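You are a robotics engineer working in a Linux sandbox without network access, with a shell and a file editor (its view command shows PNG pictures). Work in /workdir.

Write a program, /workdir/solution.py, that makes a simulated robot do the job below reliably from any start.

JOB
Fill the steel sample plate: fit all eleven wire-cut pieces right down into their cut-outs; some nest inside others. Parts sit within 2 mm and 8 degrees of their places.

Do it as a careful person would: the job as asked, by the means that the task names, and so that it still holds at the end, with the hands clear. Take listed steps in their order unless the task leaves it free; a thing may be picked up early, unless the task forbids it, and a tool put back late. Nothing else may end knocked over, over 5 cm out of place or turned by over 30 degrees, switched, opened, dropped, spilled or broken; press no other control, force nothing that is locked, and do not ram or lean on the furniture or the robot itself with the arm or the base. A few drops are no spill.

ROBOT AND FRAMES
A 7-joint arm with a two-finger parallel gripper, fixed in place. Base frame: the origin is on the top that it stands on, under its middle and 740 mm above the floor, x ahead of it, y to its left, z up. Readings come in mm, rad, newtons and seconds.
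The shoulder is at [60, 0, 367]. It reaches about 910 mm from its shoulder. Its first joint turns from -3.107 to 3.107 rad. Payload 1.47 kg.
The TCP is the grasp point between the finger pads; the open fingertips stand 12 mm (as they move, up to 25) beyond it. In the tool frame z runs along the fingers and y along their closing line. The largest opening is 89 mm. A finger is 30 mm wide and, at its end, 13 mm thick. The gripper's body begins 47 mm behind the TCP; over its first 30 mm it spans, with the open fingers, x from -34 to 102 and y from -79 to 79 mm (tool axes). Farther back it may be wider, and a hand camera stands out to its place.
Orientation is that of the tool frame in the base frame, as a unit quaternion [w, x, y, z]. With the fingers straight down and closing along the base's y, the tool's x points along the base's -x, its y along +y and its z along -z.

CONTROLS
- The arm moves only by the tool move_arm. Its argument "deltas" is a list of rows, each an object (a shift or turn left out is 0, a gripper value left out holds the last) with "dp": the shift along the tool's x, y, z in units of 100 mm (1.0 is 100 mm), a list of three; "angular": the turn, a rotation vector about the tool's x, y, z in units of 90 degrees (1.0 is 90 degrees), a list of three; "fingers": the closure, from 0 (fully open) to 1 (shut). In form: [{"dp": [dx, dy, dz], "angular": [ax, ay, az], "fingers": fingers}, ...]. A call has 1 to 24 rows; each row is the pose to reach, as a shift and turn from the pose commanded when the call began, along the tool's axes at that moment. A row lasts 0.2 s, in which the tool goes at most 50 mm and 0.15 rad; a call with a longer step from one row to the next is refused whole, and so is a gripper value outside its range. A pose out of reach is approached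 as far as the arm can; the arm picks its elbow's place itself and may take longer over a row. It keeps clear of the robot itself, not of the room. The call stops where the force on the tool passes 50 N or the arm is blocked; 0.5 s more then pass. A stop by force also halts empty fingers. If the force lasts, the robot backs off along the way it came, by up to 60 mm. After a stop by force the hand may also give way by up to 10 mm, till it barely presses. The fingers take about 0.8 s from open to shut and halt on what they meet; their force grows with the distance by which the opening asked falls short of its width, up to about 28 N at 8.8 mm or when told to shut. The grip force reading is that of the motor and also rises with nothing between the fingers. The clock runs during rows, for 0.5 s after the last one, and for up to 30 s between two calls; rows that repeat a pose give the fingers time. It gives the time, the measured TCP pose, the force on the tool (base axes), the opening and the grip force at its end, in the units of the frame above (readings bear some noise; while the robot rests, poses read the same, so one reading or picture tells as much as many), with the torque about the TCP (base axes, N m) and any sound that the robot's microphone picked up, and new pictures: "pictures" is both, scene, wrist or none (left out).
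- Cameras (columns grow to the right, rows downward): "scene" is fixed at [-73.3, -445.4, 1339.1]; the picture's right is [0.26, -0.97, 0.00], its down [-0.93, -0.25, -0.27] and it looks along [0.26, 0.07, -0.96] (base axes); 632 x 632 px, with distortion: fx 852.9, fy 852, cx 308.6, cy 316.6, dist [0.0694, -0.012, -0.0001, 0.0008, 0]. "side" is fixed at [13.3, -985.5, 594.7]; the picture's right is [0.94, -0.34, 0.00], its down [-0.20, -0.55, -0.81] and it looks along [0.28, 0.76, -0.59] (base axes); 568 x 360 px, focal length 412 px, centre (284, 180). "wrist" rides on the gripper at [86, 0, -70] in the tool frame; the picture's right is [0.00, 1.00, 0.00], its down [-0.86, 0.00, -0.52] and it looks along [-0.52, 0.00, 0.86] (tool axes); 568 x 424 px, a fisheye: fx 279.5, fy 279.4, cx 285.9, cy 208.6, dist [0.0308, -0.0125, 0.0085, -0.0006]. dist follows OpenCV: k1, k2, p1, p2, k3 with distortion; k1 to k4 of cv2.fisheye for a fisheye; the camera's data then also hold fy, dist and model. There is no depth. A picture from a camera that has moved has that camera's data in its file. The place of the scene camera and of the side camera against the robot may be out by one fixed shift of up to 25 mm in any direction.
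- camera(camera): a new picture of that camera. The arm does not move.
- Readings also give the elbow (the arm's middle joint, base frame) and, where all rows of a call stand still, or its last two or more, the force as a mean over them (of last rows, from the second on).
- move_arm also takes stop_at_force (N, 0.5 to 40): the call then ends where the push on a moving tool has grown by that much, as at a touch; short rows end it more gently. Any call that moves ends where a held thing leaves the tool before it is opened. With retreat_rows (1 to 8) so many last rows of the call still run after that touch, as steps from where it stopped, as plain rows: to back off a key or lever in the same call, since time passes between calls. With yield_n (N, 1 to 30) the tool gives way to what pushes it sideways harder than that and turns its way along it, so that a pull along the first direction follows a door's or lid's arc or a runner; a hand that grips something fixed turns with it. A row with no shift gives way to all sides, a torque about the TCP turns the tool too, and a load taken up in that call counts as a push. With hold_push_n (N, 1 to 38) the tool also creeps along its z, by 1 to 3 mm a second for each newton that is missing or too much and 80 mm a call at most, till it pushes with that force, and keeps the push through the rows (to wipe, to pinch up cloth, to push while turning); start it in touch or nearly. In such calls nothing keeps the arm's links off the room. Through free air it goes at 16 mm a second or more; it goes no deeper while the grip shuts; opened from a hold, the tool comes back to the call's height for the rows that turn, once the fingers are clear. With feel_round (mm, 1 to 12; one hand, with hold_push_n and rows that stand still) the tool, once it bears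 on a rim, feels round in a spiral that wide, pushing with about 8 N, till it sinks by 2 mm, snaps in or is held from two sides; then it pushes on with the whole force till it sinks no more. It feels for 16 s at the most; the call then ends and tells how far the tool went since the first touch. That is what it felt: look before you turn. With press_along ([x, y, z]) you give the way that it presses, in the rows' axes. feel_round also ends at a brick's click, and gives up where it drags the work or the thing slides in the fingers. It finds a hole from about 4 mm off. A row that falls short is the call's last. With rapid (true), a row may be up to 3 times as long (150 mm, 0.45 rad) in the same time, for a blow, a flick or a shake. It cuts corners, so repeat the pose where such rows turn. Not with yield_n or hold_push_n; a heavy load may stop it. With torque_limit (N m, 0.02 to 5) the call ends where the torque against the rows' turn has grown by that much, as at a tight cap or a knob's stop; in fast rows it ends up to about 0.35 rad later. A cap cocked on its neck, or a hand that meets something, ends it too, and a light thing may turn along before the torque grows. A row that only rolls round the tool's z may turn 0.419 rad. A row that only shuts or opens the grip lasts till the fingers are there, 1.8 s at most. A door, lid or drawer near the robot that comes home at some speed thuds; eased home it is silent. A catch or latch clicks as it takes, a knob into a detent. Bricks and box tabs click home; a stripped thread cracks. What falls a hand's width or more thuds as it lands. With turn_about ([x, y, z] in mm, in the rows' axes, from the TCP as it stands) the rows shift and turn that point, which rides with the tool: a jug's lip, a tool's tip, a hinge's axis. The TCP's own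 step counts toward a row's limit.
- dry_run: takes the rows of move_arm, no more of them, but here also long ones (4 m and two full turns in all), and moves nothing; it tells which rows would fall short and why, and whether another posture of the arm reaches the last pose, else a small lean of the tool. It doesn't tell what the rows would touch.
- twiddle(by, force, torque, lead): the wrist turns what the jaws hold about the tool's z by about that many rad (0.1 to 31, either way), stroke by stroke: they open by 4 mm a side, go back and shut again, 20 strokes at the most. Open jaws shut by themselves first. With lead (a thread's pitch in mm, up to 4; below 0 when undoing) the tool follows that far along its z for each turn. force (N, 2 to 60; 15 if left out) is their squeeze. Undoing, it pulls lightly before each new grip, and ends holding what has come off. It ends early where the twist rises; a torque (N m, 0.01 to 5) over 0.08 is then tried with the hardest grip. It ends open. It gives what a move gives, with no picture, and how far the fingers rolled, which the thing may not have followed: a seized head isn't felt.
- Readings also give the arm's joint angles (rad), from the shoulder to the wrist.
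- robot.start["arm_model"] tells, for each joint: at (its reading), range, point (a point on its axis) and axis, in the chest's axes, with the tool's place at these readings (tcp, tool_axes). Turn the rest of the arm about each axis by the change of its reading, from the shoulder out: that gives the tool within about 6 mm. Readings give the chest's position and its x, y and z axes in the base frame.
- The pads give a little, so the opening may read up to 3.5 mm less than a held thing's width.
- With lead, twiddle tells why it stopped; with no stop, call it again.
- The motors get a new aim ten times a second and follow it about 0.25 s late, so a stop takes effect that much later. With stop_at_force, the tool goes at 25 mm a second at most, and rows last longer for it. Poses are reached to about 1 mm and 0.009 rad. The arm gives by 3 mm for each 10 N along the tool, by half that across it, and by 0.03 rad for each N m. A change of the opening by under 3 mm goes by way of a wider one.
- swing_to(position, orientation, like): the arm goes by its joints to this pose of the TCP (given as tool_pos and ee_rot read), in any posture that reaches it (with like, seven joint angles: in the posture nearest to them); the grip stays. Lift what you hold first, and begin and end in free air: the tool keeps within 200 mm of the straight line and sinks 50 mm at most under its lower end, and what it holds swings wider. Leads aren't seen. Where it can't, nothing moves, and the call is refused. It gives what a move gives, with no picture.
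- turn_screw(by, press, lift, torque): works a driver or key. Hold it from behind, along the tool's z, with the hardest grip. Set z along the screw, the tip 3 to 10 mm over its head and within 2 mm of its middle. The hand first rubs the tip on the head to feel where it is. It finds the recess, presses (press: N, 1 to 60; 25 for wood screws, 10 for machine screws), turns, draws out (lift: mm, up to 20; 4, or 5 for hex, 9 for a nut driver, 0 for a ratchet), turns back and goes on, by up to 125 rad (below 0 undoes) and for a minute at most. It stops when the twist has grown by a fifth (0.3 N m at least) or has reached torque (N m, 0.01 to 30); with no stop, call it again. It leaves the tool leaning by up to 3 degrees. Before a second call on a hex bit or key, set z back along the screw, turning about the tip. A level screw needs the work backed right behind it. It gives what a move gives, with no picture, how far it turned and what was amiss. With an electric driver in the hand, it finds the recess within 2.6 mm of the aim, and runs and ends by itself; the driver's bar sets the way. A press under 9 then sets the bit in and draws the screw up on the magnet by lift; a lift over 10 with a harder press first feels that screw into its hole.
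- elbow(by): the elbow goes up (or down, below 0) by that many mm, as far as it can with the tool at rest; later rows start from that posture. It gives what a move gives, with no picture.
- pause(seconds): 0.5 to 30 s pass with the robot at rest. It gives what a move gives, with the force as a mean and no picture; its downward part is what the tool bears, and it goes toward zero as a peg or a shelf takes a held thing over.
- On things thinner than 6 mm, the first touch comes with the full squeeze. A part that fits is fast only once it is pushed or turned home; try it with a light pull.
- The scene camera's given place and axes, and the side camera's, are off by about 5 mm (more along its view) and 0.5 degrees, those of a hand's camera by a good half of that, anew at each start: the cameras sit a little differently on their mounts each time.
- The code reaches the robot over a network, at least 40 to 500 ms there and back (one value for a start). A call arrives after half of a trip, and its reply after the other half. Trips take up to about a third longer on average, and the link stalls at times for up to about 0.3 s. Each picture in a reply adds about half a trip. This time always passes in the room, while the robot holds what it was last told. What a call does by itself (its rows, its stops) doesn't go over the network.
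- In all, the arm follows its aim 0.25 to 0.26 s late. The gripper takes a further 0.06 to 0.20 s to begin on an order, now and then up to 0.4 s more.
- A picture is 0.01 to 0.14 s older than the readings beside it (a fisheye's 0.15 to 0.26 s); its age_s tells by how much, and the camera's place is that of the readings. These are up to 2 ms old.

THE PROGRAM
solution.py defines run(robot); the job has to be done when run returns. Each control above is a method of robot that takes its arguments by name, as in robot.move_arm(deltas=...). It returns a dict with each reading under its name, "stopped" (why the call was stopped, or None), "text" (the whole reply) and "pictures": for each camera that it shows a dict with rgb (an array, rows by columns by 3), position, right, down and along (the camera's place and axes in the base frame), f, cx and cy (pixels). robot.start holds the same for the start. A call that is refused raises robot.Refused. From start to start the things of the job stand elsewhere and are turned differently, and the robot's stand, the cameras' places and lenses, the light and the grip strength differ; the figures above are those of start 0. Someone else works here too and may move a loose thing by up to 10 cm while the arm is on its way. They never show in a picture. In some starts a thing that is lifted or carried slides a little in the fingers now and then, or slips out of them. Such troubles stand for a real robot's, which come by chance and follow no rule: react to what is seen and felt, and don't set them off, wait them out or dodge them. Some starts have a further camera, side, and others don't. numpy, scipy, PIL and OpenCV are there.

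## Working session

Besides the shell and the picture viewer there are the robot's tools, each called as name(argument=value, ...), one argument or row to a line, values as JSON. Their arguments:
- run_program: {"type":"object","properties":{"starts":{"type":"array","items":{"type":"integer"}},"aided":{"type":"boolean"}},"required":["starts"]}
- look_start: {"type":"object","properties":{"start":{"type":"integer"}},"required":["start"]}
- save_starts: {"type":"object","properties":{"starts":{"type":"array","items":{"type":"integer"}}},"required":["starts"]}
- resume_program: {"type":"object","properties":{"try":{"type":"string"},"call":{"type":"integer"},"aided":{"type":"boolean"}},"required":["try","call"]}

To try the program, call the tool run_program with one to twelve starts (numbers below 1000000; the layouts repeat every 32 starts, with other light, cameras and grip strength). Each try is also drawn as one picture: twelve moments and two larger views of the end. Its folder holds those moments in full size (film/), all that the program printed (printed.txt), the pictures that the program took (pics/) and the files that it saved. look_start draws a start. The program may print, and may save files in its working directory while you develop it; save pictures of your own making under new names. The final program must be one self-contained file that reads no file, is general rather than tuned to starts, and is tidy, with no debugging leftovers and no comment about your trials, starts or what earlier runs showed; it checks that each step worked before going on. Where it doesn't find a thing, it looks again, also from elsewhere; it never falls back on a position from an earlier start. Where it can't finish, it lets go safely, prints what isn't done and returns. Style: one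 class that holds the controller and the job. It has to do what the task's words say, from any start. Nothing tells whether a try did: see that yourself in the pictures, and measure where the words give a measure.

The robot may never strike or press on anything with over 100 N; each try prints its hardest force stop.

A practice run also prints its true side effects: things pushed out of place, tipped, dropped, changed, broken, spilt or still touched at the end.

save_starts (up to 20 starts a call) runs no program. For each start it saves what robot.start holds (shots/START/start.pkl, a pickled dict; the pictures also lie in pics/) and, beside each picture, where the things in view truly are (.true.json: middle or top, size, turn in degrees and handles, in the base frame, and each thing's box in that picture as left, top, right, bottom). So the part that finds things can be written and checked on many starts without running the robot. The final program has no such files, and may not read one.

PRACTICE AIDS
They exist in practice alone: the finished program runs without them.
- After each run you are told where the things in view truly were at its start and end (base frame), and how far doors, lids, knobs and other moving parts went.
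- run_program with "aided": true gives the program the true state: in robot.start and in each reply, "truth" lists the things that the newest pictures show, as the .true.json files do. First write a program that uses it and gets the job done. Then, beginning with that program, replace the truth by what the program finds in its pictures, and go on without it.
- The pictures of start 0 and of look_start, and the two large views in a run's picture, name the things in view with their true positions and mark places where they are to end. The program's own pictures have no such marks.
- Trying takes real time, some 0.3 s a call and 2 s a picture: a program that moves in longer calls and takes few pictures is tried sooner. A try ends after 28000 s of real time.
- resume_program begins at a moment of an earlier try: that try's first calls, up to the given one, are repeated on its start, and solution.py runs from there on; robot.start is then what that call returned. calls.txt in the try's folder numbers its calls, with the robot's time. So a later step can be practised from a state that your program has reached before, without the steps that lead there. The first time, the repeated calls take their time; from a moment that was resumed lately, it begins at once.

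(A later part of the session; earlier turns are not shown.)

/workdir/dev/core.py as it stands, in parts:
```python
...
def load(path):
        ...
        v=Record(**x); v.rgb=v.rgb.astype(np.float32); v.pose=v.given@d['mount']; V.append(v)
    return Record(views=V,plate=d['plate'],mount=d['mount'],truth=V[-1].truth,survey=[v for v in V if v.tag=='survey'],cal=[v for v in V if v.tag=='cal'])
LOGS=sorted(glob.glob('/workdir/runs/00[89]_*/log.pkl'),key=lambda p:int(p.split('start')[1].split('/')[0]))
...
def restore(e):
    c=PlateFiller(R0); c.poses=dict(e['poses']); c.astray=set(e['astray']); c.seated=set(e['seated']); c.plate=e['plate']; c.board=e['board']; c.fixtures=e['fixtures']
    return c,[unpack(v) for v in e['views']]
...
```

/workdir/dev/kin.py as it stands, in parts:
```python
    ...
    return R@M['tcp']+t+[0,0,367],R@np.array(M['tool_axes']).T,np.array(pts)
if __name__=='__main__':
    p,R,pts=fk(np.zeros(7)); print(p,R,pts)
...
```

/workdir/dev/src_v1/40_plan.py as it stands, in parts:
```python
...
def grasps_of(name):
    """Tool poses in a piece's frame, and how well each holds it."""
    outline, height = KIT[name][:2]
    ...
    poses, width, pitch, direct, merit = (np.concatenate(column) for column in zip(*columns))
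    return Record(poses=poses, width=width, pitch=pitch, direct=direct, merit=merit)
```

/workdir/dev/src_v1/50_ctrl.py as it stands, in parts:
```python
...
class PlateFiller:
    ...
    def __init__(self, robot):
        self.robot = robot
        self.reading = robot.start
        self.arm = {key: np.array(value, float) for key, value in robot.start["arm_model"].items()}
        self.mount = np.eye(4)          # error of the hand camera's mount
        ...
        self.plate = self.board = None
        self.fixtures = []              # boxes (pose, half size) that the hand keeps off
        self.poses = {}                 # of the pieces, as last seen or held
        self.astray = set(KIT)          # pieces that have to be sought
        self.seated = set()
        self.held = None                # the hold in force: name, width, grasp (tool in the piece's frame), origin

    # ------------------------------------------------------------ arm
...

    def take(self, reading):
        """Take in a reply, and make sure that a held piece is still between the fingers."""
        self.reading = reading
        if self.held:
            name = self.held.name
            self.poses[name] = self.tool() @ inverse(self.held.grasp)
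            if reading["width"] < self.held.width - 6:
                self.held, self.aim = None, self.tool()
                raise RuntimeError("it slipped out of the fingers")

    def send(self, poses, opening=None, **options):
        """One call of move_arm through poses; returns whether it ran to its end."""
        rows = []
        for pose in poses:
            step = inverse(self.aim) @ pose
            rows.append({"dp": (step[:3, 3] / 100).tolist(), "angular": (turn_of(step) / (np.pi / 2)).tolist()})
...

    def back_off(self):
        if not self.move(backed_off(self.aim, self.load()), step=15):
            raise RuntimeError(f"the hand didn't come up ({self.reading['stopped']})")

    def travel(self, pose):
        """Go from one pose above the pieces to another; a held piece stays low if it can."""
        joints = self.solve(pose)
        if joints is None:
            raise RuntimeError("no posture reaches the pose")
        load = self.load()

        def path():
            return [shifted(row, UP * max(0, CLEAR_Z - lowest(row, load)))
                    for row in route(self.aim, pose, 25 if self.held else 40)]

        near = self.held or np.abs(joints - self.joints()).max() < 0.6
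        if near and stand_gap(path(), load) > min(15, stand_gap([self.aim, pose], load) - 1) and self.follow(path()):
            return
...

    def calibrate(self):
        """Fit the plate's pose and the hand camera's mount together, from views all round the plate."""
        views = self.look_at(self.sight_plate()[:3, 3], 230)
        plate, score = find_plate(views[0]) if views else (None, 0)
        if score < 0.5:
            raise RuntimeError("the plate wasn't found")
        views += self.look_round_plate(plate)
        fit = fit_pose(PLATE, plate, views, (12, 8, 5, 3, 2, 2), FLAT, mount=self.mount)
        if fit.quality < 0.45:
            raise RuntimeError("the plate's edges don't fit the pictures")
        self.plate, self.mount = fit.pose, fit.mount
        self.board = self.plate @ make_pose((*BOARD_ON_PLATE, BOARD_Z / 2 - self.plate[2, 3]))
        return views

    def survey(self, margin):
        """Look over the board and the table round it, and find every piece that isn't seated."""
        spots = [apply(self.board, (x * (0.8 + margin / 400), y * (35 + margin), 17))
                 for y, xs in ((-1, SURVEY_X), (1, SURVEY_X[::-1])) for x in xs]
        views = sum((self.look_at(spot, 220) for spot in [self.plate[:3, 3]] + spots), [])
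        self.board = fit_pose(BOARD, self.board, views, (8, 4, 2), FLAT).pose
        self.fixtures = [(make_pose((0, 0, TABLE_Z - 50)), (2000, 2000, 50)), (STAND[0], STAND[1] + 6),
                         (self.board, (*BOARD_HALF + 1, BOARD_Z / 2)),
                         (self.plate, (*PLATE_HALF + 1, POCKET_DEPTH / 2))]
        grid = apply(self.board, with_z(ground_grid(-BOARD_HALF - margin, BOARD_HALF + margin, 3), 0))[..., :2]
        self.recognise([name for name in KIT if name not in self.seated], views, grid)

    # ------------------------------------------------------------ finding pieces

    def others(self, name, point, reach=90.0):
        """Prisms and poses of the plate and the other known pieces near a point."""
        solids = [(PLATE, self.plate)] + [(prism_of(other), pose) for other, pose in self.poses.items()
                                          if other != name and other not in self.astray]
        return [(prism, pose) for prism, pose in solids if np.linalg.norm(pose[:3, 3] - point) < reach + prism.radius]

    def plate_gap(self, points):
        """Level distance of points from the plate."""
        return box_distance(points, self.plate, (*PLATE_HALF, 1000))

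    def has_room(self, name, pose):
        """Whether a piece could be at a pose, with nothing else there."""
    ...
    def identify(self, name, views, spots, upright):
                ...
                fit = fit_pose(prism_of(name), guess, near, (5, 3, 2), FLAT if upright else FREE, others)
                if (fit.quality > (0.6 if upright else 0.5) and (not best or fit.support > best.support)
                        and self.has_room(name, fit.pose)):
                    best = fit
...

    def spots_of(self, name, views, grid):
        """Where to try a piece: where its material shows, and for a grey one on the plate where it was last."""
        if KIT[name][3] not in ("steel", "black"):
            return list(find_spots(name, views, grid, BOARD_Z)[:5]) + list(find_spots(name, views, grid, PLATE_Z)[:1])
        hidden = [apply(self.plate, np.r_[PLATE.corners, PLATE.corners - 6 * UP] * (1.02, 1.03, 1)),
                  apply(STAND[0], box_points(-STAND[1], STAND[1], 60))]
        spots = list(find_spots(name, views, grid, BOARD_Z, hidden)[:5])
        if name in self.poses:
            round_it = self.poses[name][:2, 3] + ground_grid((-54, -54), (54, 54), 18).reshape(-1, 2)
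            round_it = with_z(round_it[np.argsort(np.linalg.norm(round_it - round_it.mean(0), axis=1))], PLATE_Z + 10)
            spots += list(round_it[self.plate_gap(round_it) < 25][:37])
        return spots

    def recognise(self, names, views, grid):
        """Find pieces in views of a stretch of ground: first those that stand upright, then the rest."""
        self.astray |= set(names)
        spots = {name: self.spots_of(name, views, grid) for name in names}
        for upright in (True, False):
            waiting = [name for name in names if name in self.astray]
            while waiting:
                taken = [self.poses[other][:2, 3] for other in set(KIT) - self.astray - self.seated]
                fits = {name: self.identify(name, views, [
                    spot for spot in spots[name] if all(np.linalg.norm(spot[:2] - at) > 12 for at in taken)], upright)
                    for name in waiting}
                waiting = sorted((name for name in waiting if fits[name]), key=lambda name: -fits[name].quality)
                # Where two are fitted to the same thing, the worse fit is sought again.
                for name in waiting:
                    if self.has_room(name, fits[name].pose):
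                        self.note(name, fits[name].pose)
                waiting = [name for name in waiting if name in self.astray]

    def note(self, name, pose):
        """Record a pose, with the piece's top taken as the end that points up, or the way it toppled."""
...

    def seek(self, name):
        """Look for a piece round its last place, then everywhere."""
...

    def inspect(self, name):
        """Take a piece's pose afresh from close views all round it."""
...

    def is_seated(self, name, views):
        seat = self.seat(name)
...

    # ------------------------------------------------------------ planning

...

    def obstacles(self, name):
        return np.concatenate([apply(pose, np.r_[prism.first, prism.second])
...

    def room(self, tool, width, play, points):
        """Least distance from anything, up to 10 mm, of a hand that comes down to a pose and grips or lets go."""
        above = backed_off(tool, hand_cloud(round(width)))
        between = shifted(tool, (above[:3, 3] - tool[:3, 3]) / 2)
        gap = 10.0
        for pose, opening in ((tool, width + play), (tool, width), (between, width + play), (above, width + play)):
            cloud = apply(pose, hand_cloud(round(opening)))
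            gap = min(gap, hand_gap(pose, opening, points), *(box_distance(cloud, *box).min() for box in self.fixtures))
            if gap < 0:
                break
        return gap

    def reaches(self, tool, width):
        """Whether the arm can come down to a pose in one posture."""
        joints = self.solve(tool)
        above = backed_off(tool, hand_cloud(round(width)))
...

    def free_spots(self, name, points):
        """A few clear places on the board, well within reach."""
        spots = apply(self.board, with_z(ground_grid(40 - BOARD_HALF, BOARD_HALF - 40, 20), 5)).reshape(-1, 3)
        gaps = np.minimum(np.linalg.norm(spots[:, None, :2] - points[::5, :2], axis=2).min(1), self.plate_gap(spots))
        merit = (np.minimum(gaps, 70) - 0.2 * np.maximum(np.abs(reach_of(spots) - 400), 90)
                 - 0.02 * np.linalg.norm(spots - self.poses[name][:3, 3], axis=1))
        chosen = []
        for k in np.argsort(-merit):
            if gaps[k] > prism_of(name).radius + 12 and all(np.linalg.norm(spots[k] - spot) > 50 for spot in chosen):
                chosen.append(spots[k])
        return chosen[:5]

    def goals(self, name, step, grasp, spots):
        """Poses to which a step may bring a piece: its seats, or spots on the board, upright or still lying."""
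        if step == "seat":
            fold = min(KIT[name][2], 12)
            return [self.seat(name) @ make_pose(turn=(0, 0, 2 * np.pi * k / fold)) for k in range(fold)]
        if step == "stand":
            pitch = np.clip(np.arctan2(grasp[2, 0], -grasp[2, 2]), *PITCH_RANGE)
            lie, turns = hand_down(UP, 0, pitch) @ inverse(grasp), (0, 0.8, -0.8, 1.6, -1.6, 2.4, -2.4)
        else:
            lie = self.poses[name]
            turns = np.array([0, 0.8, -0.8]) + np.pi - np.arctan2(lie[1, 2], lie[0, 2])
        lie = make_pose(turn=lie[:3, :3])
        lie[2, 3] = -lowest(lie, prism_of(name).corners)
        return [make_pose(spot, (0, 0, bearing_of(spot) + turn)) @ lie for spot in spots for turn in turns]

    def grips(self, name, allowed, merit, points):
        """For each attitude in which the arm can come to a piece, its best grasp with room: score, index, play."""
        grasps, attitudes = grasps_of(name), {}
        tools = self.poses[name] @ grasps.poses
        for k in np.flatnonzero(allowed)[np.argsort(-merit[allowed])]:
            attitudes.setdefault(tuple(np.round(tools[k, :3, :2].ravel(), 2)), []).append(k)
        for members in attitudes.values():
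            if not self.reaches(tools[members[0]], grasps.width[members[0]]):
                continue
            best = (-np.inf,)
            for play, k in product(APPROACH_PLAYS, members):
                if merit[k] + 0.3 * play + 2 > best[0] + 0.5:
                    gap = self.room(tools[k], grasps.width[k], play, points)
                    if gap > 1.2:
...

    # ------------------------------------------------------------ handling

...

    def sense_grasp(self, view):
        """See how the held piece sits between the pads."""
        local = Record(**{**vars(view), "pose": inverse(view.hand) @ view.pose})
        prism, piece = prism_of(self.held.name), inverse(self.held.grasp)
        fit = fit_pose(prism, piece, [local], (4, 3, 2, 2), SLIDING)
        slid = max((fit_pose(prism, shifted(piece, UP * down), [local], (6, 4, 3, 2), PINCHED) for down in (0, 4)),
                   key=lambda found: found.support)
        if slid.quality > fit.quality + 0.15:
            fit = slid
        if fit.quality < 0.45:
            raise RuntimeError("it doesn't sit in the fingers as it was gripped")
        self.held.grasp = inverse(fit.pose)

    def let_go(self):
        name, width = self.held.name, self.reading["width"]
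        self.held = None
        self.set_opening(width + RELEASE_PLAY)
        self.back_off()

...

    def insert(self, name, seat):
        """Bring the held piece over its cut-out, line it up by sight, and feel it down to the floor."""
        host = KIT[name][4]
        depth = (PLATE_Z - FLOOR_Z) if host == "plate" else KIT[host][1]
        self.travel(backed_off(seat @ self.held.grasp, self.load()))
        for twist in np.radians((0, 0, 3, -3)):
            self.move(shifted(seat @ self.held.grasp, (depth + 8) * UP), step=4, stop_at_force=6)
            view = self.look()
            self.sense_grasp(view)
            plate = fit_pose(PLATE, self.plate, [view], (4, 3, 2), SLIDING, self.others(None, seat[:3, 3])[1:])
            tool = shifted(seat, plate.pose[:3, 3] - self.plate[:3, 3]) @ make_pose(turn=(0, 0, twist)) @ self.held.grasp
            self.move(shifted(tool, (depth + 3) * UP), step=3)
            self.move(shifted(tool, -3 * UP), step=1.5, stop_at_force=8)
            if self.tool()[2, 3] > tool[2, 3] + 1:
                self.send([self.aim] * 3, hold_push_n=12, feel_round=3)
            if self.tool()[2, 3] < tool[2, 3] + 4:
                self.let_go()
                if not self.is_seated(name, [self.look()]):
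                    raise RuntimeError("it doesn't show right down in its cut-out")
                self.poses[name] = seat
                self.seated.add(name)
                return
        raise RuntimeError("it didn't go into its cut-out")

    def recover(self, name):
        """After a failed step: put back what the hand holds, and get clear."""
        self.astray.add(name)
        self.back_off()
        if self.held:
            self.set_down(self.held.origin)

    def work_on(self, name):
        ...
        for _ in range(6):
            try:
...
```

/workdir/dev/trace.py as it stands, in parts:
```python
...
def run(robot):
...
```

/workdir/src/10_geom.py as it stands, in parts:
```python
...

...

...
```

```bash
cd /workdir && python3 - <<'EOF'
def sub(path,a,b):
    s=open(path).read(); assert s.count(a)==1,(path,a); open(path,'w').write(s.replace(a,b))
sub('src/10_geom.py','23.3 + 4.2','23.45 + 4.2')
sub('src/10_geom.py','BOARD_ON_PLATE = (0.0, 55.0) ','BOARD_ON_PLATE = (0.0, 55.0) ')
sub('src/20_fit.py','PINCHED = (0, 0, 0, 1e12, 0, 1e12)\n','SAGGING = (1e6, 0, 0, 1e12, 0, 1e12)\nPINCHED = (0, 0, 0, 1e12, 0, 1e12)\n')
p='src/40_plan.py'
sub(p,'''    """Tool poses in a piece's frame, and how well each holds it."""''','''    """Tool poses in a piece's frame, and how well each serves for each kind of step."""''')
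sub(p,'''    return Record(poses=poses, width=width, pitch=pitch, direct=direct, merit=merit)
''','''    lean = np.abs(pitch - np.clip(pitch, *PITCH_RANGE))
    stands = (lean < 0.25) & (tip_height(poses, width) > 2 - height / 2)
    return Record(poses=poses, width=width, merit={"seat": np.where(direct, merit, -np.inf), "lay": merit,
                                                   "stand": np.where(stands, merit - 8 * lean, -np.inf)})


def sides_of(name):
    """A piece's attitudes when it lies firmly on a side of its hull."""
    outline = KIT[name][0]
    moments = cv2.moments(np.float32(outline))
    hull = outline[cv2.convexHull(np.float32(outline), returnPoints=False)[:, 0]]
    hull = hull - np.array([moments["m10"], moments["m01"]]) / moments["m00"]
    for a, b in zip(hull, np.roll(hull, -1, 0)):
        along = unit(b - a)
        if a @ along < -3 and b @ along > 3:
            yield make_pose(turn=[(*along, 0), (0, 0, -1), (-along[1], along[0], 0)])


def resting(name, attitude, spot, heading):
    """A piece's pose on a spot, with an attitude that is turned by heading from the spot's bearing."""
    lie = make_pose(turn=attitude[:3, :3])
    return make_pose(spot - UP * lowest(lie, prism_of(name).corners), (0, 0, bearing_of(spot) + heading)) @ lie
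''')
s=open('src/50_ctrl.py').read()
def between(a,b,new):
    global s
    i=s.index(a); j=s.index(b,i) if b else len(s); s=s[:i]+new+s[j:]
between('        self.fixtures = [] ','        self.poses = {}','')
s=s.replace('''        self.seated = set()
''','''        self.seated = set()
        self.failed = []                # tool poses of grasps that came to nothing
''')
s=s.replace('''        self.reading = robot.start
''','''        self.troubles = (RuntimeError, robot.Refused)
        self.reading = robot.start
''')
between('    def take(','    def send(','''    def take(self, reading):
        """Take in a reply, and make sure that a held piece is still between the fingers."""
        self.reading = reading
        if not self.held:
            return
        self.poses[self.held.name] = self.tool() @ inverse(self.held.grasp)
        if reading["width"] < self.held.width - 6:
            self.reading = self.robot.pause(seconds=1.0)
            self.aim, self.held.width = self.tool(), self.reading["width"]
            if self.held.width > 3:
                raise RuntimeError("it twisted between the fingers")
            self.held = None
            raise RuntimeError("it slipped out of the fingers")

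''')
between('    def back_off(','    def travel(','''    def back_off(self):
        """Bring the hand and its load up above the pieces."""
        above = backed_off(self.aim, self.load())
        if lowest(self.aim, self.load()) < CLEAR_Z - 2 and not any(self.move(above, step=15) for _ in range(3)):
            raise RuntimeError(f"the hand didn't come up ({self.reading['stopped']})")

    def press(self, **options):
        """Push the held piece down, and then ease off until the arm is no longer sprung."""
        self.send([self.aim] * 8, hold_push_n=10, **options)
        for _ in range(3):
            self.aim, force = self.tool(), np.array(self.reading["wrist_force"])
            if max(np.hypot(*force[:2]), force[2]) < 2.5:
                break
            self.send([shifted(self.aim, ARM_GIVE * force)])
        self.aim = self.tool()

''')
between('    def calibrate(','    # ------------------------------------------------------------ finding pieces','''    def calibrate(self):
        """Find the plate, and fit its pose and the hand camera's mount together from views all round it."""
        for distance in (230, 300, 380):
            rough = self.sight_plate()
            views = self.look_at(rough[:3, 3], distance)
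            plate, score = find_plate(views[0]) if views else (None, 0)
            views += self.look_round_plate(plate if score > 0.4 else rough)
            fit = fit_pose(PLATE, plate if score > 0.4 else rough, views, (12, 8, 5, 3, 2, 2), FLAT, mount=self.mount)
            if fit.quality > 0.45:
                self.mount = fit.mount
                return self.note_plate(fit.pose)
        raise RuntimeError("the plate wasn't found")

    def note_plate(self, plate):
        for name in self.seated:
            self.poses[name] = plate @ inverse(self.plate) @ self.poses[name]
        self.plate = plate

    def refit_plate(self, views):
        """Follow the plate, which lies loose; returns whether it showed near its last place."""
        fit = fit_pose(PLATE, self.plate, views, (6, 4, 3, 2), FLAT, self.others(None, self.plate[:3, 3], 150)[1:])
        if fit.quality > 0.42:
            self.note_plate(fit.pose)
        return fit.quality > 0.42

    def survey(self, margin):
        """Views of the board and of the table round it, and a grid over that ground."""
        views = self.look_at(self.plate[:3, 3], 220)
        if not self.refit_plate(views):
            self.calibrate()
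        if self.board is None:
            self.board = self.plate @ make_pose((*BOARD_ON_PLATE, BOARD_Z / 2 - self.plate[2, 3]))
        for y, xs in ((-1, SURVEY_X), (1, SURVEY_X[::-1])):
            for x in xs:
                views += self.look_at(apply(self.board, (x * (0.8 + margin / 400), y * (35 + margin), 17)), 220)
        self.board = fit_pose(BOARD, self.board, views, (8, 4, 2), FLAT).pose
        return views, apply(self.board, with_z(ground_grid(-BOARD_HALF - margin, BOARD_HALF + margin, 3), 0))[..., :2]

''')
s=s.replace('''                if (fit.quality > (0.6 if upright else 0.5) and (not best or fit.support > best.support)
                        and self.has_room(name, fit.pose)):''','''                if (fit.quality > (0.6 if upright else 0.5) and fit.support > (best.support if best else 12)
                        and self.has_room(name, fit.pose)):''')
between('    def spots_of(','    def note(self, name, pose):','''    def spots_of(self, name, views, grid):
        """Where to try a piece: where its material shows, and for a grey one on the plate round its last place."""
        if KIT[name][3] not in ("steel", "black"):
            return [find_spots(name, views, grid, BOARD_Z), find_spots(name, views, grid, PLATE_Z + 5)[:3]]
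        hidden = [apply(self.plate, np.r_[PLATE.corners, PLATE.corners - 8 * UP] * (1.02, 1.03, 1)),
                  apply(STAND[0], box_points(-STAND[1], STAND[1], 60))]
        return [find_spots(name, views, grid, BOARD_Z, hidden)]

    def unexplained(self, name, spots):
        """The first few spots at which no known piece of the same material is."""
        taken = [pose[:2, 3] for other, pose in self.poses.items() if other not in self.astray
                 and (other not in self.seated or KIT[other][3] == KIT[name][3])]
        return [spot for spot in spots if all(np.linalg.norm(spot[:2] - at) > 12 for at in taken)][:6]

    def recognise(self, names, views, grid):
        """Find pieces in views of a stretch of ground: first those that stand upright, then the rest."""
        self.astray |= set(names)
        spots = {name: self.spots_of(name, views, grid) for name in names}
        for upright in (True, False):
            waiting = [name for name in names if name in self.astray]
            while waiting:
                fits = {name: self.identify(name, views, self.unexplained(name, spots[name]), upright)
                        for name in waiting}
                waiting = sorted((name for name in waiting if fits[name]), key=lambda name: -fits[name].quality)
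                # Where two are fitted to the same thing, the worse fit is sought again.
                for name in waiting:
                    if self.has_room(name, fits[name].pose):
                        self.note(name, fits[name].pose)
                waiting = [name for name in waiting if name in self.astray]

''')
open('src/50_ctrl.py','w').write(s)
EOF
```

```text
(no output)
```

```bash
cd /workdir && python3 - <<'EOF'
s=open('src/50_ctrl.py').read()
def between(a,b,new):
    global s
    i=s.index(a); j=s.index(b,i) if b else len(s); s=s[:i]+new+s[j:]
between('    def spots_of(','    def recognise(','''    def spots_of(self, name, views, grid):
        """Places where a piece's material shows, outside the things that are known."""
        hidden = [apply(pose, prism.corners) for prism, pose in self.others(name, self.plate[:3, 3], np.inf)[1:]]
        hidden.append(apply(STAND[0], box_points(-STAND[1], STAND[1], 60)))
        if KIT[name][3] == "steel":
            hidden.append(apply(self.plate, np.r_[PLATE.corners, PLATE.corners - 8 * UP] * (1.02, 1.03, 1)))
        return find_spots(name, views, grid, np.where(self.plate_gap(with_z(grid, 0)) < 0, PLATE_Z, BOARD_Z), hidden)

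    def unexplained(self, spots):
        """The first few spots at which no known loose piece is."""
        taken = [self.poses[name][:2, 3] for name in set(KIT) - self.astray - self.seated]
        return [spot for spot in spots if all(np.linalg.norm(spot[:2] - at) > 12 for at in taken)][:6]

''')
s=s.replace('''                fits = {name: self.identify(name, views, self.unexplained(name, spots[name]), upright)
                        for name in waiting}''','''                fits = {name: self.identify(name, views, self.unexplained(spots[name]), upright) for name in waiting}''')
between('    def seek(','    def inspect(','''    def look_for(self, name, point, reach):
        """Look for a piece from three sides of a point; on the plate it is tried place by place."""
        point = with_z(point[:2], PLATE_Z)
        views = self.look_round(point, 180)
        if self.plate_gap(point) < 0 and self.refit_plate(views) and self.check_seat(name, views):
            return
        self.recognise([name], views, ground_grid(point[:2] - reach, point[:2] + reach, 3))
        spots = with_z(point[:2] + ground_grid((-54, -54), (54, 54), 18).reshape(-1, 2), PLATE_Z + 10)
        spots = sorted(spots[self.plate_gap(spots) < 25], key=lambda spot: np.linalg.norm(spot - point))
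        for upright in (True, False):
            fit = name in self.astray and self.identify(name, views, spots, upright)
            if fit:
                self.note(name, fit.pose)

    def seek(self, name):
        """Look for a piece round its last place, then everywhere, and closely wherever something shows."""
        if name in self.poses:
            self.look_for(name, self.poses[name][:3, 3], 140)
        for margin in (80, 200):
            if name in self.astray:
                views, grid = self.survey(margin)
                self.recognise([other for other in KIT if other in self.astray], views, grid)
                on_plate = [apply(self.plate, (x, 0, 0)) for x in (-60, 60) if margin == 80]
                for spot in self.unexplained(self.spots_of(name, views, grid))[:3] + on_plate:
                    if name in self.astray and self.plate_gap(spot) < 400:
                        self.look_for(name, spot, 50)

    def take_stock(self):
        """Find the plate and all loose pieces afresh."""
        self.recognise([name for name in KIT if name not in self.seated], *self.survey(80))

''')
between('    def is_seated(','    # ------------------------------------------------------------ planning','''    def check_seat(self, name, views):
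        """Record whether a piece shows right down in its cut-out."""
        seat = self.seat(name)
        fit = fit_pose(prism_of(name), seat, views, (4, 3, 2), (300, 300, 0, 1e4, 1e4, 1e4),
                       self.others(name, seat[:3, 3]))
        if self.is_due(name) and fit.quality > 0.48 and fit.support > 3 and abs(fit.pose[2, 3] - seat[2, 3]) < 1.4:
            self.poses[name] = seat
            self.seated.add(name)
            self.astray.discard(name)
        else:
            self.seated.discard(name)
            self.astray.add(name)
        return name in self.seated

''')
s=s.replace('''    def obstacles(self, name):''','''    def is_due(self, name):
        return KIT[name][4] in self.seated | {"plate"}

    def obstacles(self, name):''')
between('    def room(','    def reaches(','''    def room(self, tool, width, play, points):
        """Least distance from anything, up to 10 mm, of a hand that comes down to a pose and grips or lets go."""
        boxes = ((make_pose((0, 0, TABLE_Z - 50)), (2000, 2000, 50)), (STAND[0], STAND[1] + 6),
                 (self.board, (*BOARD_HALF + 1, BOARD_Z / 2)), (shifted(self.plate, -5 * UP), (*PLATE_HALF + 1, 10)))
        above = backed_off(tool, hand_cloud(round(width)))
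        between = shifted(tool, (above[:3, 3] - tool[:3, 3]) / 2)
        gap = 10.0
        for pose, opening in ((tool, width + play), (tool, width), (between, width + play), (above, width + play)):
            cloud = apply(pose, hand_cloud(round(opening)))
            gap = min(gap, hand_gap(pose, opening, points), *(box_distance(cloud, *box).min() for box in boxes))
            if gap < 0:
                break
        return gap

''')
between('    def free_spots(','    # ------------------------------------------------------------ handling','''    def free_spots(self, name, points):
        """A few clear places on the board: some near, and some far enough out for a hand that is pitched."""
        spots = apply(self.board, with_z(ground_grid(40 - BOARD_HALF, BOARD_HALF - 40, 20), 5)).reshape(-1, 3)
        gaps = np.minimum(np.linalg.norm(spots[:, None, :2] - points[::5, :2], axis=2).min(1), self.plate_gap(spots))
        chosen = []
        for reach, count in ((340, 3), (490, 6)):
            merit = (np.minimum(gaps, 70) - 0.3 * np.maximum(np.abs(reach_of(spots) - reach), 50)
                     - 0.02 * np.linalg.norm(spots - self.poses[name][:3, 3], axis=1))
            for k in np.argsort(-merit):
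                if (len(chosen) < count and gaps[k] > prism_of(name).radius + 12
                        and all(np.linalg.norm(spots[k] - spot) > 40 for spot in chosen)):
                    chosen.append(spots[k])
        return chosen

    def grips(self, name, piece, step, points):
        """For each attitude in which the arm can come to a piece, its best grasp with room: score, index, play."""
        grasps, attitudes = grasps_of(name), {}
        tools = piece @ grasps.poses
        allowed = ((grasps.merit[step] > -np.inf) & (tools[:, 2, 2] < -0.5) & (np.abs(tools[:, 2, 1]) < 0.53)
                   & (tip_height(tools, grasps.width) > lowest(piece, prism_of(name).corners) + 1))
        merit = grasps.merit[step] + 3 * tools[:, 2, 2] ** 2 - 0.1 * roll_of(tools) ** 2
        for failed in self.failed:
            merit -= 3 * (np.linalg.norm((tools - failed)[:, :3] * (50, 50, 50, 1), axis=(1, 2)) < 25)
        for k in np.flatnonzero(allowed)[np.argsort(-merit[allowed])]:
            attitudes.setdefault(tuple(np.round(tools[k, :3, :2].ravel(), 2)), []).append(k)
        for members in attitudes.values():
            if not self.reaches(tools[members[0]], grasps.width[members[0]]):
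                continue
            best = (-np.inf,)
            for play, k in product(APPROACH_PLAYS, members):
                if merit[k] + 0.3 * play + 2 > best[0] + 0.5:
                    gap = self.room(tools[k], grasps.width[k], play, points)
                    if gap > 1.2:
                        best = max(best, (merit[k] + 0.3 * play + 0.5 * min(gap, 4), k, play))
            if best[0] > -np.inf:
                yield best

    def best_move(self, name, step, goals_for, points):
        """The best grasp and goal for a step, of the goals that goals_for offers for each grasp, or None."""
        piece, grasps, options = self.poses[name], grasps_of(name), []
        for score, k, play in self.grips(name, piece, step, points):
            grasp, width, ranked = grasps.poses[k], grasps.width[k], []
            for number, goal in enumerate(goals_for(grasp)):
                tool = goal @ grasp
                gap = self.room(tool, width, RELEASE_PLAY, points) if tool[2, 2] < -0.5 else 0
                if gap > 1:
                    cost = (0.5 * abs(roll_of(tool) - roll_of(piece @ grasp)) + 0.1 * roll_of(tool) ** 2
                            + 0.02 * number + (8 * tilt_of(goal) if step == "stand" else 0))
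                    ranked.append(Record(name=name, step=step, grasp=grasp, width=width, play=play, goal=goal,
                                         score=score + 0.5 * min(gap, 5) - cost))
            ranked.sort(key=lambda option: -option.score)
            options += islice((option for option in ranked if self.reaches(option.goal @ grasp, width)), 1)
            if len(options) == 8:
                break
        return max(options, key=lambda option: option.score, default=None)

    def plan(self, name, to_seat=True):
        """The next step with a piece, or None.

        It goes into its seat if a grasp allows it, else upright onto the board, else it is
        laid down where, and on a side from which, it can be stood up.
        """
        piece, points, fold = self.poses[name], self.obstacles(name), min(KIT[name][2], 12)
        spots = self.free_spots(name, points)

        def seats(_):
            return [self.seat(name) @ make_pose(turn=(0, 0, 2 * np.pi * k / fold)) for k in range(fold)]

        def uprights(grasp):
            pitch = np.arctan2(grasp[2, 0], -grasp[2, 2])
            return [resting(name, hand_down(UP, 0, held) @ inverse(grasp), spot, heading)
                    for held in {pitch, np.clip(pitch, *PITCH_RANGE)} for spot in spots
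                    for heading in (0, 0.8, -0.8, 1.6, -1.6, 2.3, -2.3)]

        def laid(side, headings):
            return [resting(name, side, spot, heading - np.arctan2(side[1, 2], side[0, 2]))
                    for spot in spots for heading in headings]

        plan = to_seat and self.best_move(name, "seat", seats, points)
        plan = plan or self.best_move(name, "stand", uprights, points)
        if not plan and tilt_of(piece) > 0.7:
            for side in [piece] + list(sides_of(name) if fold == 1 else ()):
                goals = [] if plan else [goal for goal in laid(side, (1.57, -1.57))
                                         if any(self.grips(name, goal, "stand", points))]
                plan = plan or goals and self.best_move(name, "lay", lambda _: goals, points)
            goals = [goal for goal in laid(piece, (0, 1.57, -1.57, 3.14)) if pose_gap(name, goal, piece) > 10]
            plan = plan or self.best_move(name, "lay", lambda _: goals, points)
        return plan

''')
between('    def sense_grasp(','    def let_go(','''    def sense_grasp(self, view):
        """See how the held piece sits between the pads: about as gripped, or slid toward their tips, or elsewhere."""
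        local = Record(**{**vars(view), "pose": inverse(view.hand) @ view.pose})
        prism, piece = prism_of(self.held.name), inverse(self.held.grasp)
        fit = fit_pose(prism, piece, [local], (4, 3, 2, 2), SLIDING)
        if abs(fit.pose[0, 3] - piece[0, 3]) > 1:
            fit.quality -= 0.2
        for stiffness in (SAGGING, PINCHED):
            slid = max((fit_pose(prism, shifted(piece, UP * down), [local], (5, 3, 2, 2), stiffness)
                        for down in (0, 3, 6)), key=lambda found: found.support)
            if slid.quality > fit.quality + 0.15:
                fit = slid
        if fit.quality < 0.45:
            raise RuntimeError("it doesn't sit in the fingers as it was gripped")
        self.held.grasp = inverse(fit.pose)

''')
s=s.replace('''        name, width = self.held.name, self.reading["width"]
        self.held = None
        self.set_opening(width + RELEASE_PLAY)
''','''        self.held = None
        self.set_opening(self.reading["width"] + RELEASE_PLAY)
''')
between('    def insert(',None,'''    def insert(self, name, seat):
        """Bring the held piece over its cut-out, line it up by sight, and feel it down to the floor."""
        host, on_plate = KIT[name][4], inverse(self.plate) @ seat
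        depth = POCKET_DEPTH if host == "plate" else KIT[host][1]
        self.travel(backed_off(seat @ self.held.grasp, self.load()))
        for twist, radius in ((0, 2), (0, 3), (0.035, 3), (-0.035, 3)):
            self.move(shifted(self.plate @ on_plate @ self.held.grasp, (depth + 8) * UP), step=4, stop_at_force=6)
            view = self.look()
            self.sense_grasp(view)
            if not self.refit_plate([view]):
                raise RuntimeError("the plate doesn't show where it was")
            tool = self.plate @ on_plate @ make_pose(turn=(0, 0, twist)) @ self.held.grasp
            self.move(shifted(tool, (depth + 3) * UP), step=3)
            self.move(shifted(tool, -3 * UP), step=1.5, stop_at_force=8)
            if self.tool()[2, 3] > tool[2, 3] + 1:
                self.press()
            if self.tool()[2, 3] > tool[2, 3] + 3:
                self.press(feel_round=radius)
            if self.tool()[2, 3] < tool[2, 3] + 3:
                self.let_go()
                views = [self.look()]
                self.refit_plate(views)
                self.check_seat(name, views)
                return
        raise RuntimeError("it didn't go into its cut-out")

    def carry_out(self, plan):
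        self.pick(plan)
        if plan.step == "seat":
            self.insert(plan.name, plan.goal)
        else:
            self.set_down(plan.goal)
            self.astray.add(plan.name)

    def recover(self):
        """After a failed step: put back what the hand holds, get clear and open the fingers."""
        for last_try in (False, False, True):
            try:
                if self.held and last_try:
                    self.move(shifted(self.aim, UP * (TABLE_Z - lowest(self.aim, self.load()))), 4, stop_at_force=5)
                    self.let_go()
                self.back_off()
                if self.held:
                    self.set_down(self.held.origin)
                return self.set_opening(FULL_OPENING)
            except self.troubles as trouble:
                print(f"while getting clear: {trouble}")

    def make_room(self, name):
        """Move the nearest loose neighbour of a piece away; returns whether there was one."""
        for gap, other in sorted((np.linalg.norm(self.poses[other][:3, 3] - self.poses[name][:3, 3]), other)
                                 for other in set(KIT) - self.astray - self.seated - {name}):
            plan = gap < 80 and self.plan(other, to_seat=False)
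            if plan:
                self.carry_out(plan)
                self.seek(other)
                return True
        return False

    def work_on(self, name):
        """Take steps with a piece until it is seated, or there is none that could be taken."""
        failures = 0
        for _ in range(14):
            plan = None
            try:
                if failures == 3:
                    failures = 0
                    self.take_stock()
                if name in self.astray:
                    self.seek(name)
                if name in self.astray:
                    return print(f"{name}: it wasn't found")
                if name in self.seated:
                    return None
                if tilt_of(self.poses[name]) > 0.02:
                    self.inspect(name)
                plan = self.plan(name)
                if plan:
                    tool = self.poses[name] @ plan.grasp
                    self.carry_out(plan)
                elif not self.make_room(name):
                    return print(f"{name}: no room to grip it")
            except self.troubles as trouble:
                print(f"{name}: {trouble}")
                failures += 1
                self.failed += [tool] if plan else []
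                self.astray |= {name, self.in_hand}
                self.recover()

    def fill(self):
        try:
            self.calibrate()
            self.take_stock()
            for _ in range(3):
                for name in KIT:
                    if name not in self.seated and self.is_due(name):
                        self.work_on(name)
                views = self.look_round_plate(self.plate)
                self.refit_plate(views)
                for name in KIT:
                    if name in self.seated and not self.check_seat(name, views):
                        print(f"{name}: it no longer shows right down in its cut-out")
                if len(self.seated) == len(KIT):
                    break
        except self.troubles as trouble:
            print(trouble)
        self.recover()
        if len(self.seated) < len(KIT):
            print("not in their cut-outs:", ", ".join(name for name in KIT if name not in self.seated))


def run(robot):
    PlateFiller(robot).fill()
''')
s=s.replace('''                self.astray |= {name, self.in_hand}
''','''                self.astray.add(name)
''')
s=s.replace('''        self.pick(plan)
        if plan.step == "seat":
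            self.insert(plan.name, plan.goal)
        else:
            self.set_down(plan.goal)
            self.astray.add(plan.name)
''','''        """Take a planned step; the piece counts as found again only once it has been seen."""
        tool = self.poses[plan.name] @ plan.grasp
        try:
            self.pick(plan)
            if plan.step == "seat":
                self.insert(plan.name, plan.goal)
            else:
                self.set_down(plan.goal)
        except self.troubles:
            self.failed.append(tool)
            raise
        finally:
            self.astray |= {plan.name} - self.seated
''')
s=s.replace('''            plan = None
            try:
                if failures''','''            try:
                if failures''').replace('''                    tool = self.poses[name] @ plan.grasp
                    self.carry_out(plan)''','''                    self.carry_out(plan)''').replace('''                self.failed += [tool] if plan else []
''','')
open('src/50_ctrl.py','w').write(s)
def sub(path,a,b):
    s=open(path).read(); assert s.count(a)==1,(path,a); open(path,'w').write(s.replace(a,b))
sub('src/10_geom.py','FULL_OPENING = 88.7\n','FULL_OPENING = 88.7\nARM_GIVE = np.array([0.15, 0.15, 0.3])      # mm per N\n')
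sub('src/30_find.py','''    points = np.stack([with_z(grid, floor + z) for z in''','''    points = np.stack([with_z(grid, floors[..., None] + z) for z in''')
sub('src/30_find.py','def find_spots(name, views, grid, floor, hidden=()):','def find_spots(name, views, grid, floors, hidden):')
sub('src/30_find.py','return with_z(grid[peaks][np.argsort(-share[peaks])], floor + 10)','return with_z(grid, floors[..., None] + 10)[peaks][np.argsort(-share[peaks])]')
EOF
grep -n "fixtures\|is_seated\|survey(" src/*.py
```

```text
src/50_ctrl.py:222:    def survey(self, margin):
src/50_ctrl.py:331:                views, grid = self.survey(margin)
src/50_ctrl.py:340:        self.recognise([name for name in KIT if name not in self.seated], *self.survey(80))
```

```bash
cd /workdir && python3 - <<'EOF'
def sub(path,a,b):
    s=open(path).read(); assert s.count(a)>=1,(path,a); open(path,'w').write(s.replace(a,b))
sub('src/50_ctrl.py','''                return self.set_opening(FULL_OPENING)
''','''                self.move(raised(self.aim), opening=FULL_OPENING)
                return
''')
t='dev/trace.py'
sub(t,'fixtures=c.fixtures,','')
sub(t,"hook('is_seated'","hook('check_seat'")
sub(t,"if len(v)==1 or n=='gear' else 0","if len(v)<4 or n=='gear' else 0")
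sub(t,"'q%.2f'%S.fit.quality,","'q%.2f s%.0f'%(S.fit.quality,S.fit.support),")
sub(t,"'q%.2f'%S.q[0],'q%.2f'%max(S.q[1:])","'q%.2f'%S.q[0],'q%.2f'%max(S.q[1:4]),'q%.2f'%max(S.q[4:])")
sub(t,"[-3:]","[-7:]")
sub(t,"hook('plan',lambda c,n:keep('plan',c,n,[]),lambda c,p,b,n:log(","hook('plan',lambda c,n,**k:keep('plan',c,n,[]),lambda c,p,b,n,**k:log(")
sub(t,"'feel_round' in k","'hold_push_n' in k")
sub(t,"hook('seek',lambda c,n:log('seek',n))","hook('seek',lambda c,n:log('seek',n))\n    hook('survey',lambda c,m:log('survey',m))\n    hook('look_for',lambda c,n,p,r:log('look_for',n,p,r))")
sub('dev/core.py',"; c.fixtures=e['fixtures']","")
sub('dev/core.py',"return Record(views=V,plate=d['plate'],","return Record(views=V,plate=d['plate']@make_pose((0,-1,23-d['plate'][2,3])),")
EOF
cat > dev/t7.py <<'EOF'
from core import *
import os
def chain(c,n,label):
    t=time.time(); keep=c.poses[n]; steps=[]
    for k in range(5):
        p=c.plan(n)
        if not p: steps.append('NONE'); break
        a=c.poses[n]@p.grasp; b=p.goal@p.grasp
        steps.append('%s(w%.0f p%d %.0f>%.0f sc%.0f%s)'%(p.step,p.width,p.play,np.degrees(tilt_of(a)),np.degrees(tilt_of(b)),p.score,'' if p.step=='seat' else ' r%.0f z%.0f t%.0f'%(reach_of(b[:3,3]),p.goal[2,3],np.degrees(tilt_of(p.goal)))))
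        if p.step=='seat': break
        c.poses[n]=p.goal if p.step=='lay' else make_pose((*p.goal[:2,3],10+KIT[n][1]/2),(0,0,yaw_of(p.goal)))
    c.poses[n]=keep
    if len(steps)>1 or 'p8' not in steps[0]: print('   ',label,n,*steps,'%.0fs'%(time.time()-t),flush=True)
def world(f):
    D=load(f); c=PlateFiller(R0); c.plate=D.plate
    cache=f.replace('log.pkl','world2.pkl')
    if os.path.exists(cache): c.board,c.poses,c.astray=pickle.load(open(cache,'rb'))
    else:
        V=D.cal[:1]+D.survey; it=iter([[v] for v in V]+[[]]*5); c.look_at=lambda *a:next(it); c.take_stock()
        for n in KIT:
            vs=[v for v in D.views if v.tag==n]
            if vs and n in c.poses: c.look_round=lambda *a:vs; c.inspect(n)
        pickle.dump((c.board,c.poses,c.astray),open(cache,'wb'))
    return c,D
if __name__=='__main__':
  for f in LOGS[int(sys.argv[1])::2]:
    c,D=world(f)
    print(f.split('/')[-2],'astray',c.astray,'worst %.1f'%max(np.linalg.norm(apply(P,bbox_mid(n))-D.truth[n]['centre']) for n,P in c.poses.items()))
    for n in KIT:
        if n not in c.astray: chain(c,n,'t%d'%D.truth[n]['tilt'])
EOF
cd dev; export OMP_NUM_THREADS=1 OPENBLAS_NUM_THREADS=1; (timeout 570 python3 t7.py 0 > /tmp/a0.txt 2>&1 &); timeout 570 python3 t7.py 1 > /tmp/a1.txt 2>&1; sleep 5; cat /tmp/a0.txt /tmp/a1.txt
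```

```text
009_start4 astray set() worst 8.0
    t16 lobed cam stand(w48 p8 11>22 sc17 r300 z21 t0) seat(w48 p8 0>0 sc14) 4s
    t0 tee piece stand(w30 p8 12>12 sc17 r287 z21 t0) seat(w29 p8 0>0 sc16) 7s
    t0 fir tree root stand(w32 p8 12>12 sc18 r297 z21 t0) seat(w32 p8 0>0 sc16) 6s
    t90 octagon sleeve stand(w27 p8 35>55 sc15 r441 z26 t0) seat(w27 p8 0>0 sc18) 4s
008_start7 astray set() worst 7.2
    t0 octagon sleeve stand(w27 p8 31>32 sc17 r308 z26 t0) seat(w27 p8 0>0 sc17) 12s
009_start11 astray set() worst 6.6
    t15 lobed cam stand(w48 p8 11>22 sc18 r380 z21 t0) seat(w48 p8 0>0 sc13) 5s
    t0 cross stand(w25 p8 22>22 sc17 r324 z26 t0) seat(w25 p8 0>0 sc17) 9s
    t90 round pin stand(w14 p8 35>55 sc10 r401 z31 t0) seat(w14 p8 0>0 sc15) 3s
008_start15 astray set() worst 5.3
    t0 lobed cam stand(w48 p8 22>22 sc17 r356 z21 t0) seat(w48 p8 0>0 sc14) 6s
    t90 flatted disc stand(w28 p8 37>55 sc8 r483 z21 t0) seat(w22 p8 0>0 sc16) 1s
    t90 cross lay(w32 p8 8>8 sc17 r351 z23 t89) stand(w25 p8 46>45 sc15 r387 z26 t0) seat(w25 p8 0>0 sc17) 3s
008_start20 astray set() worst 7.0
    t90 fir tree root lay(w22 p8 17>55 sc17 r506 z26 t90) stand(w28 p8 35>55 sc14 r534 z21 t0) seat(w32 p8 0>0 sc15) 7s
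    t90 hexagon stand(w24 p8 35>55 sc11 r453 z26 t0) seat(w21 p8 0>0 sc17) 2s
009_start22 astray set() worst 1.5
    t0 tee piece stand(w29 p8 12>12 sc18 r318 z21 t0) seat(w29 p8 0>0 sc15) 4s
    t90 hexagon stand(w24 p8 35>55 sc11 r446 z26 t0) seat(w21 p8 0>0 sc17) 2s
    t90 cross stand(w27 p8 36>55 sc15 r446 z26 t0) seat(w25 p8 0>0 sc17) 4s
009_start27 astray set() worst 7.0
    t0 gear stand(w51 p8 12>12 sc18 r307 z21 t0) seat(w51 p8 0>0 sc17) 4s
    t90 cross stand(w27 p8 35>55 sc14 r528 z26 t0) seat(w25 p8 0>0 sc18) 4s
009_start31 astray {'tee piece'} worst 6.9
    t0 gear stand(w51 p8 12>12 sc18 r303 z21 t0) seat(w51 p8 0>0 sc17) 4s
    t22 lobed cam stand(w48 p8 13>22 sc16 r377 z21 t0) seat(w48 p8 0>0 sc14) 3s
    t90 flatted disc lay(w22 p8 0>0 sc17 r372 z18 t90) lay(w22 p8 0>0 sc18 r335 z18 t90) lay(w22 p8 0>0 sc18 r372 z18 t90) lay(w22 p8 0>0 sc18 r335 z18 t90) lay(w22 p8 0>0 sc18 r372 z18 t90) 9s
    t90 hexagon stand(w24 p8 35>55 sc11 r459 z26 t0) seat(w21 p8 0>0 sc17) 2s
008_start6 astray set() worst 2.6
    t0 gear stand(w51 p8 12>12 sc18 r343 z21 t0) seat(w51 p8 0>0 sc17) 7s
    t90 hexagon stand(w24 p8 35>55 sc11 r470 z26 t0) seat(w21 p8 0>0 sc17) 3s
009_start10 astray set() worst 7.8
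    t0 tee piece stand(w29 p8 23>22 sc17 r305 z21 t0) seat(w29 p8 0>0 sc16) 4s
    t90 fir tree root lay(w22 p8 26>45 sc17 r392 z26 t90) stand(w28 p8 35>55 sc14 r443 z21 t0) seat(w32 p8 0>0 sc16) 10s
    t0 cross stand(w25 p8 12>12 sc18 r303 z26 t0) seat(w25 p8 0>0 sc17) 6s
009_start13 astray {'tee piece'} worst 1.9
    t0 gear stand(w51 p8 13>12 sc18 r296 z21 t0) seat(w51 p8 0>0 sc16) 7s
    t90 flatted disc lay(w22 p8 6>6 sc17 r375 z24 t90) stand(w28 p8 25>55 sc9 r530 z23 t10) seat(w22 p8 0>0 sc15) 5s
009_start16 astray set() worst 7.3
    t0 gear stand(w51 p8 22>22 sc18 r361 z21 t0) seat(w51 p8 0>0 sc16) 11s
    t90 flatted disc lay(w22 p8 2>2 sc17 r389 z19 t89) lay(w22 p8 2>2 sc18 r363 z19 t89) lay(w22 p8 2>2 sc18 r380 z19 t89) lay(w22 p8 2>2 sc18 r407 z19 t89) lay(w22 p8 2>2 sc18 r389 z19 t89) 8s
009_start21 astray set() worst 5.8
    t0 star stand(w32 p8 22>22 sc16 r306 z21 t0) seat(w32 p8 0>0 sc17) 8s
    t90 flatted disc stand(w28 p8 36>55 sc9 r525 z21 t0) seat(w22 p8 0>0 sc15) 1s
009_start24 astray set() worst 5.7
    t90 flatted disc lay(w22 p8 1>1 sc17 r371 z18 t89) lay(w22 p8 1>1 sc18 r364 z18 t89) lay(w22 p8 1>1 sc18 r354 z18 t89) lay(w22 p8 1>1 sc18 r364 z18 t89) lay(w22 p8 1>1 sc18 r354 z18 t89) 8s
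009_start28 astray {'tee piece'} worst 6.0
    t90 flatted disc lay(w22 p8 2>2 sc17 r368 z18 t88) lay(w22 p8 2>2 sc18 r326 z18 t88) lay(w22 p8 2>2 sc18 r368 z18 t88) lay(w22 p8 2>2 sc18 r326 z18 t88) lay(w22 p8 2>2 sc18 r368 z18 t88) 7s
009_start32 astray set() worst 6.1
    t90 fir tree root lay(w22 p8 17>55 sc17 r498 z26 t90) stand(w28 p8 45>45 sc14 r387 z21 t0) seat(w32 p8 0>0 sc15) 8s
    t0 hexagon stand(w21 p8 12>12 sc18 r392 z26 t0) seat(w21 p8 0>0 sc17) 3s
```

```bash
cd /workdir/dev && cat > t17.py <<'EOF'
from t7 import *
f=[f for f in LOGS if 'start24' in f][0]; c,D=world(f); name='flatted disc'; points=c.obstacles(name); g=grasps_of(name)
for fr,w,ct in pinches(*KIT[name][:2]): print('%.0f/%.1f'%(np.degrees(np.arctan2(fr[1,0],fr[0,0])),w),end=' ')
print()
side=list(sides_of(name))[0]; spot=c.free_spots(name,points)[-1]
piece=resting(name,side,spot,1.57-np.arctan2(side[1,2],side[0,2])); print(ps(piece)); tools=piece@g.poses
m=(g.merit['stand']>-np.inf)&(tools[:,2,2]<-.5)&(np.abs(tools[:,2,1])<.53); h=tip_height(tools,g.width)-10
print(m.sum(),np.sort(h[m])[-10:])
for k in np.flatnonzero(m&(h>.5)): print(g.width[k],h[k],g.merit['stand'][k],c.room(tools[k],g.width[k],4,points),c.reaches(tools[k],28))
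for s in (31,13,28):
    f=[f for f in LOGS if 'start%d/'%s in f][0]; c,D=world(f); V=D.cal[:1]+D.survey; n='tee piece'; T=np.array(D.truth[n]['centre'])
    grid=apply(c.board, with_z(ground_grid(-BOARD_HALF - 80, BOARD_HALF + 80, 3), 0))[..., :2]
    sp=c.spots_of(n,V,grid); print(s,T,np.linalg.norm(sp[:,:2]-T[:2],axis=1)[:12].round())
    near=best_views(V,T,4); ft=fit_pose(prism_of(n),true_pose(D.truth[n]),near,(5,3,2),FLAT,c.others(n,T)); print(len(near),ft.quality,ft.support)
EOF
export OMP_NUM_THREADS=1 OPENBLAS_NUM_THREADS=1; python3 t17.py
```

```text
63/27.9 78/27.9 94/27.9 110/27.9 125/27.9 141/27.3 -141/27.3 -125/27.9 -110/27.9 -94/27.9 -78/27.9 -63/27.9 0/22.0 -117/27.9 -102/27.9 -86/27.9 -70/27.9 -55/27.9 -39/27.3 39/27.3 55/27.9 70/27.9 86/27.9 102/27.9 117/27.9 180/22.0 50/27.9 90/27.9 130/27.9 -130/27.9 -90/27.9 -50/27.9 0/22.0 0/22.0 180/22.0 180/22.0 
[ 566.73 -268.84   18.03] yaw 62 tilt 90.0
963 [-1.72 -1.72 -0.89 -0.89 -0.47 -0.47 -0.47 -0.47  0.44  0.44]
31 [ 236. -238.   21.] [117. 175.  79. 148. 213. 136. 177.   3. 217. 232. 242. 232.]
4 0.8074869468795391 128.76587521393438
13 [350. -57.  21.] [114. 108. 152. 163. 202. 168. 173.   6. 393. 285. 294. 232.]
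4 0.8297674042867945 127.64091907317797
28 [252. 112.  21.] [218. 154.  95. 165. 246. 138. 204.   3. 452. 212. 444. 184.]
3 0.8190017480110651 103.91243350674414
```

```bash
cd /workdir/dev && cat > t17.py <<'EOF'
from t7 import *
f=[f for f in LOGS if 'start24' in f][0]; c,D=world(f); name='flatted disc'; points=c.obstacles(name); g=grasps_of(name)
side=list(sides_of(name))[0]; spot=c.free_spots(name,points)[-1]
piece=resting(name,side,spot,1.57-np.arctan2(side[1,2],side[0,2])); tools=piece@g.poses
m=(tools[:,2,2]<-.5)&(np.abs(tools[:,2,1])<.02)&(g.width>25); h=tip_height(tools,g.width)-10
for k in np.flatnonzero(m&(h>.5)&(tools[:,2,2]>-.95))[:20]: print('%.0f'%np.degrees(tilt_of(tools[k])),'%.1f'%h[k],'%.1f %.1f'%(g.merit['lay'][k],g.merit['stand'][k]),'%.1f'%tip_height(g.poses[k:k+1],g.width[k:k+1])[0])
for fr,w,ct in pinches(*KIT[name][:2]):
    if abs(fr[0,0])<.01: print(fr[:3,3],[np.unique(x[0]) for x in ct])
EOF
export OMP_NUM_THREADS=1 OPENBLAS_NUM_THREADS=1; python3 t17.py
```

```text
35 0.6 2.3 -inf -10.9
25 0.8 3.4 -inf -13.6
45 1.1 2.9 -inf -11.7
35 2.9 1.5 -inf -14.1
35 0.8 3.3 -inf -15.6
25 2.5 2.4 -inf -17.2
58 2.5 1.5 -inf -10.1
58 1.2 2.7 -inf -12.2
45 2.2 1.9 -inf -16.3
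35 3.1 1.0 -inf -18.8
35 1.1 2.9 -inf -20.3
25 1.9 2.5 -inf -21.9
58 3.2 0.7 -inf -16.4
58 1.9 2.1 -inf -18.5
58 0.6 3.1 -inf -20.7
45 1.5 2.3 -inf -22.6
35 1.3 2.4 -inf -25.0
25 1.3 2.5 -inf -26.6
58 2.7 1.4 -inf -24.9
45 2.5 1.3 -inf -27.2
[-0.   -0.92  0.  ] [array([0.]), array([-0.])]
[-0.   -0.92  0.  ] [array([0.]), array([-0.])]
```

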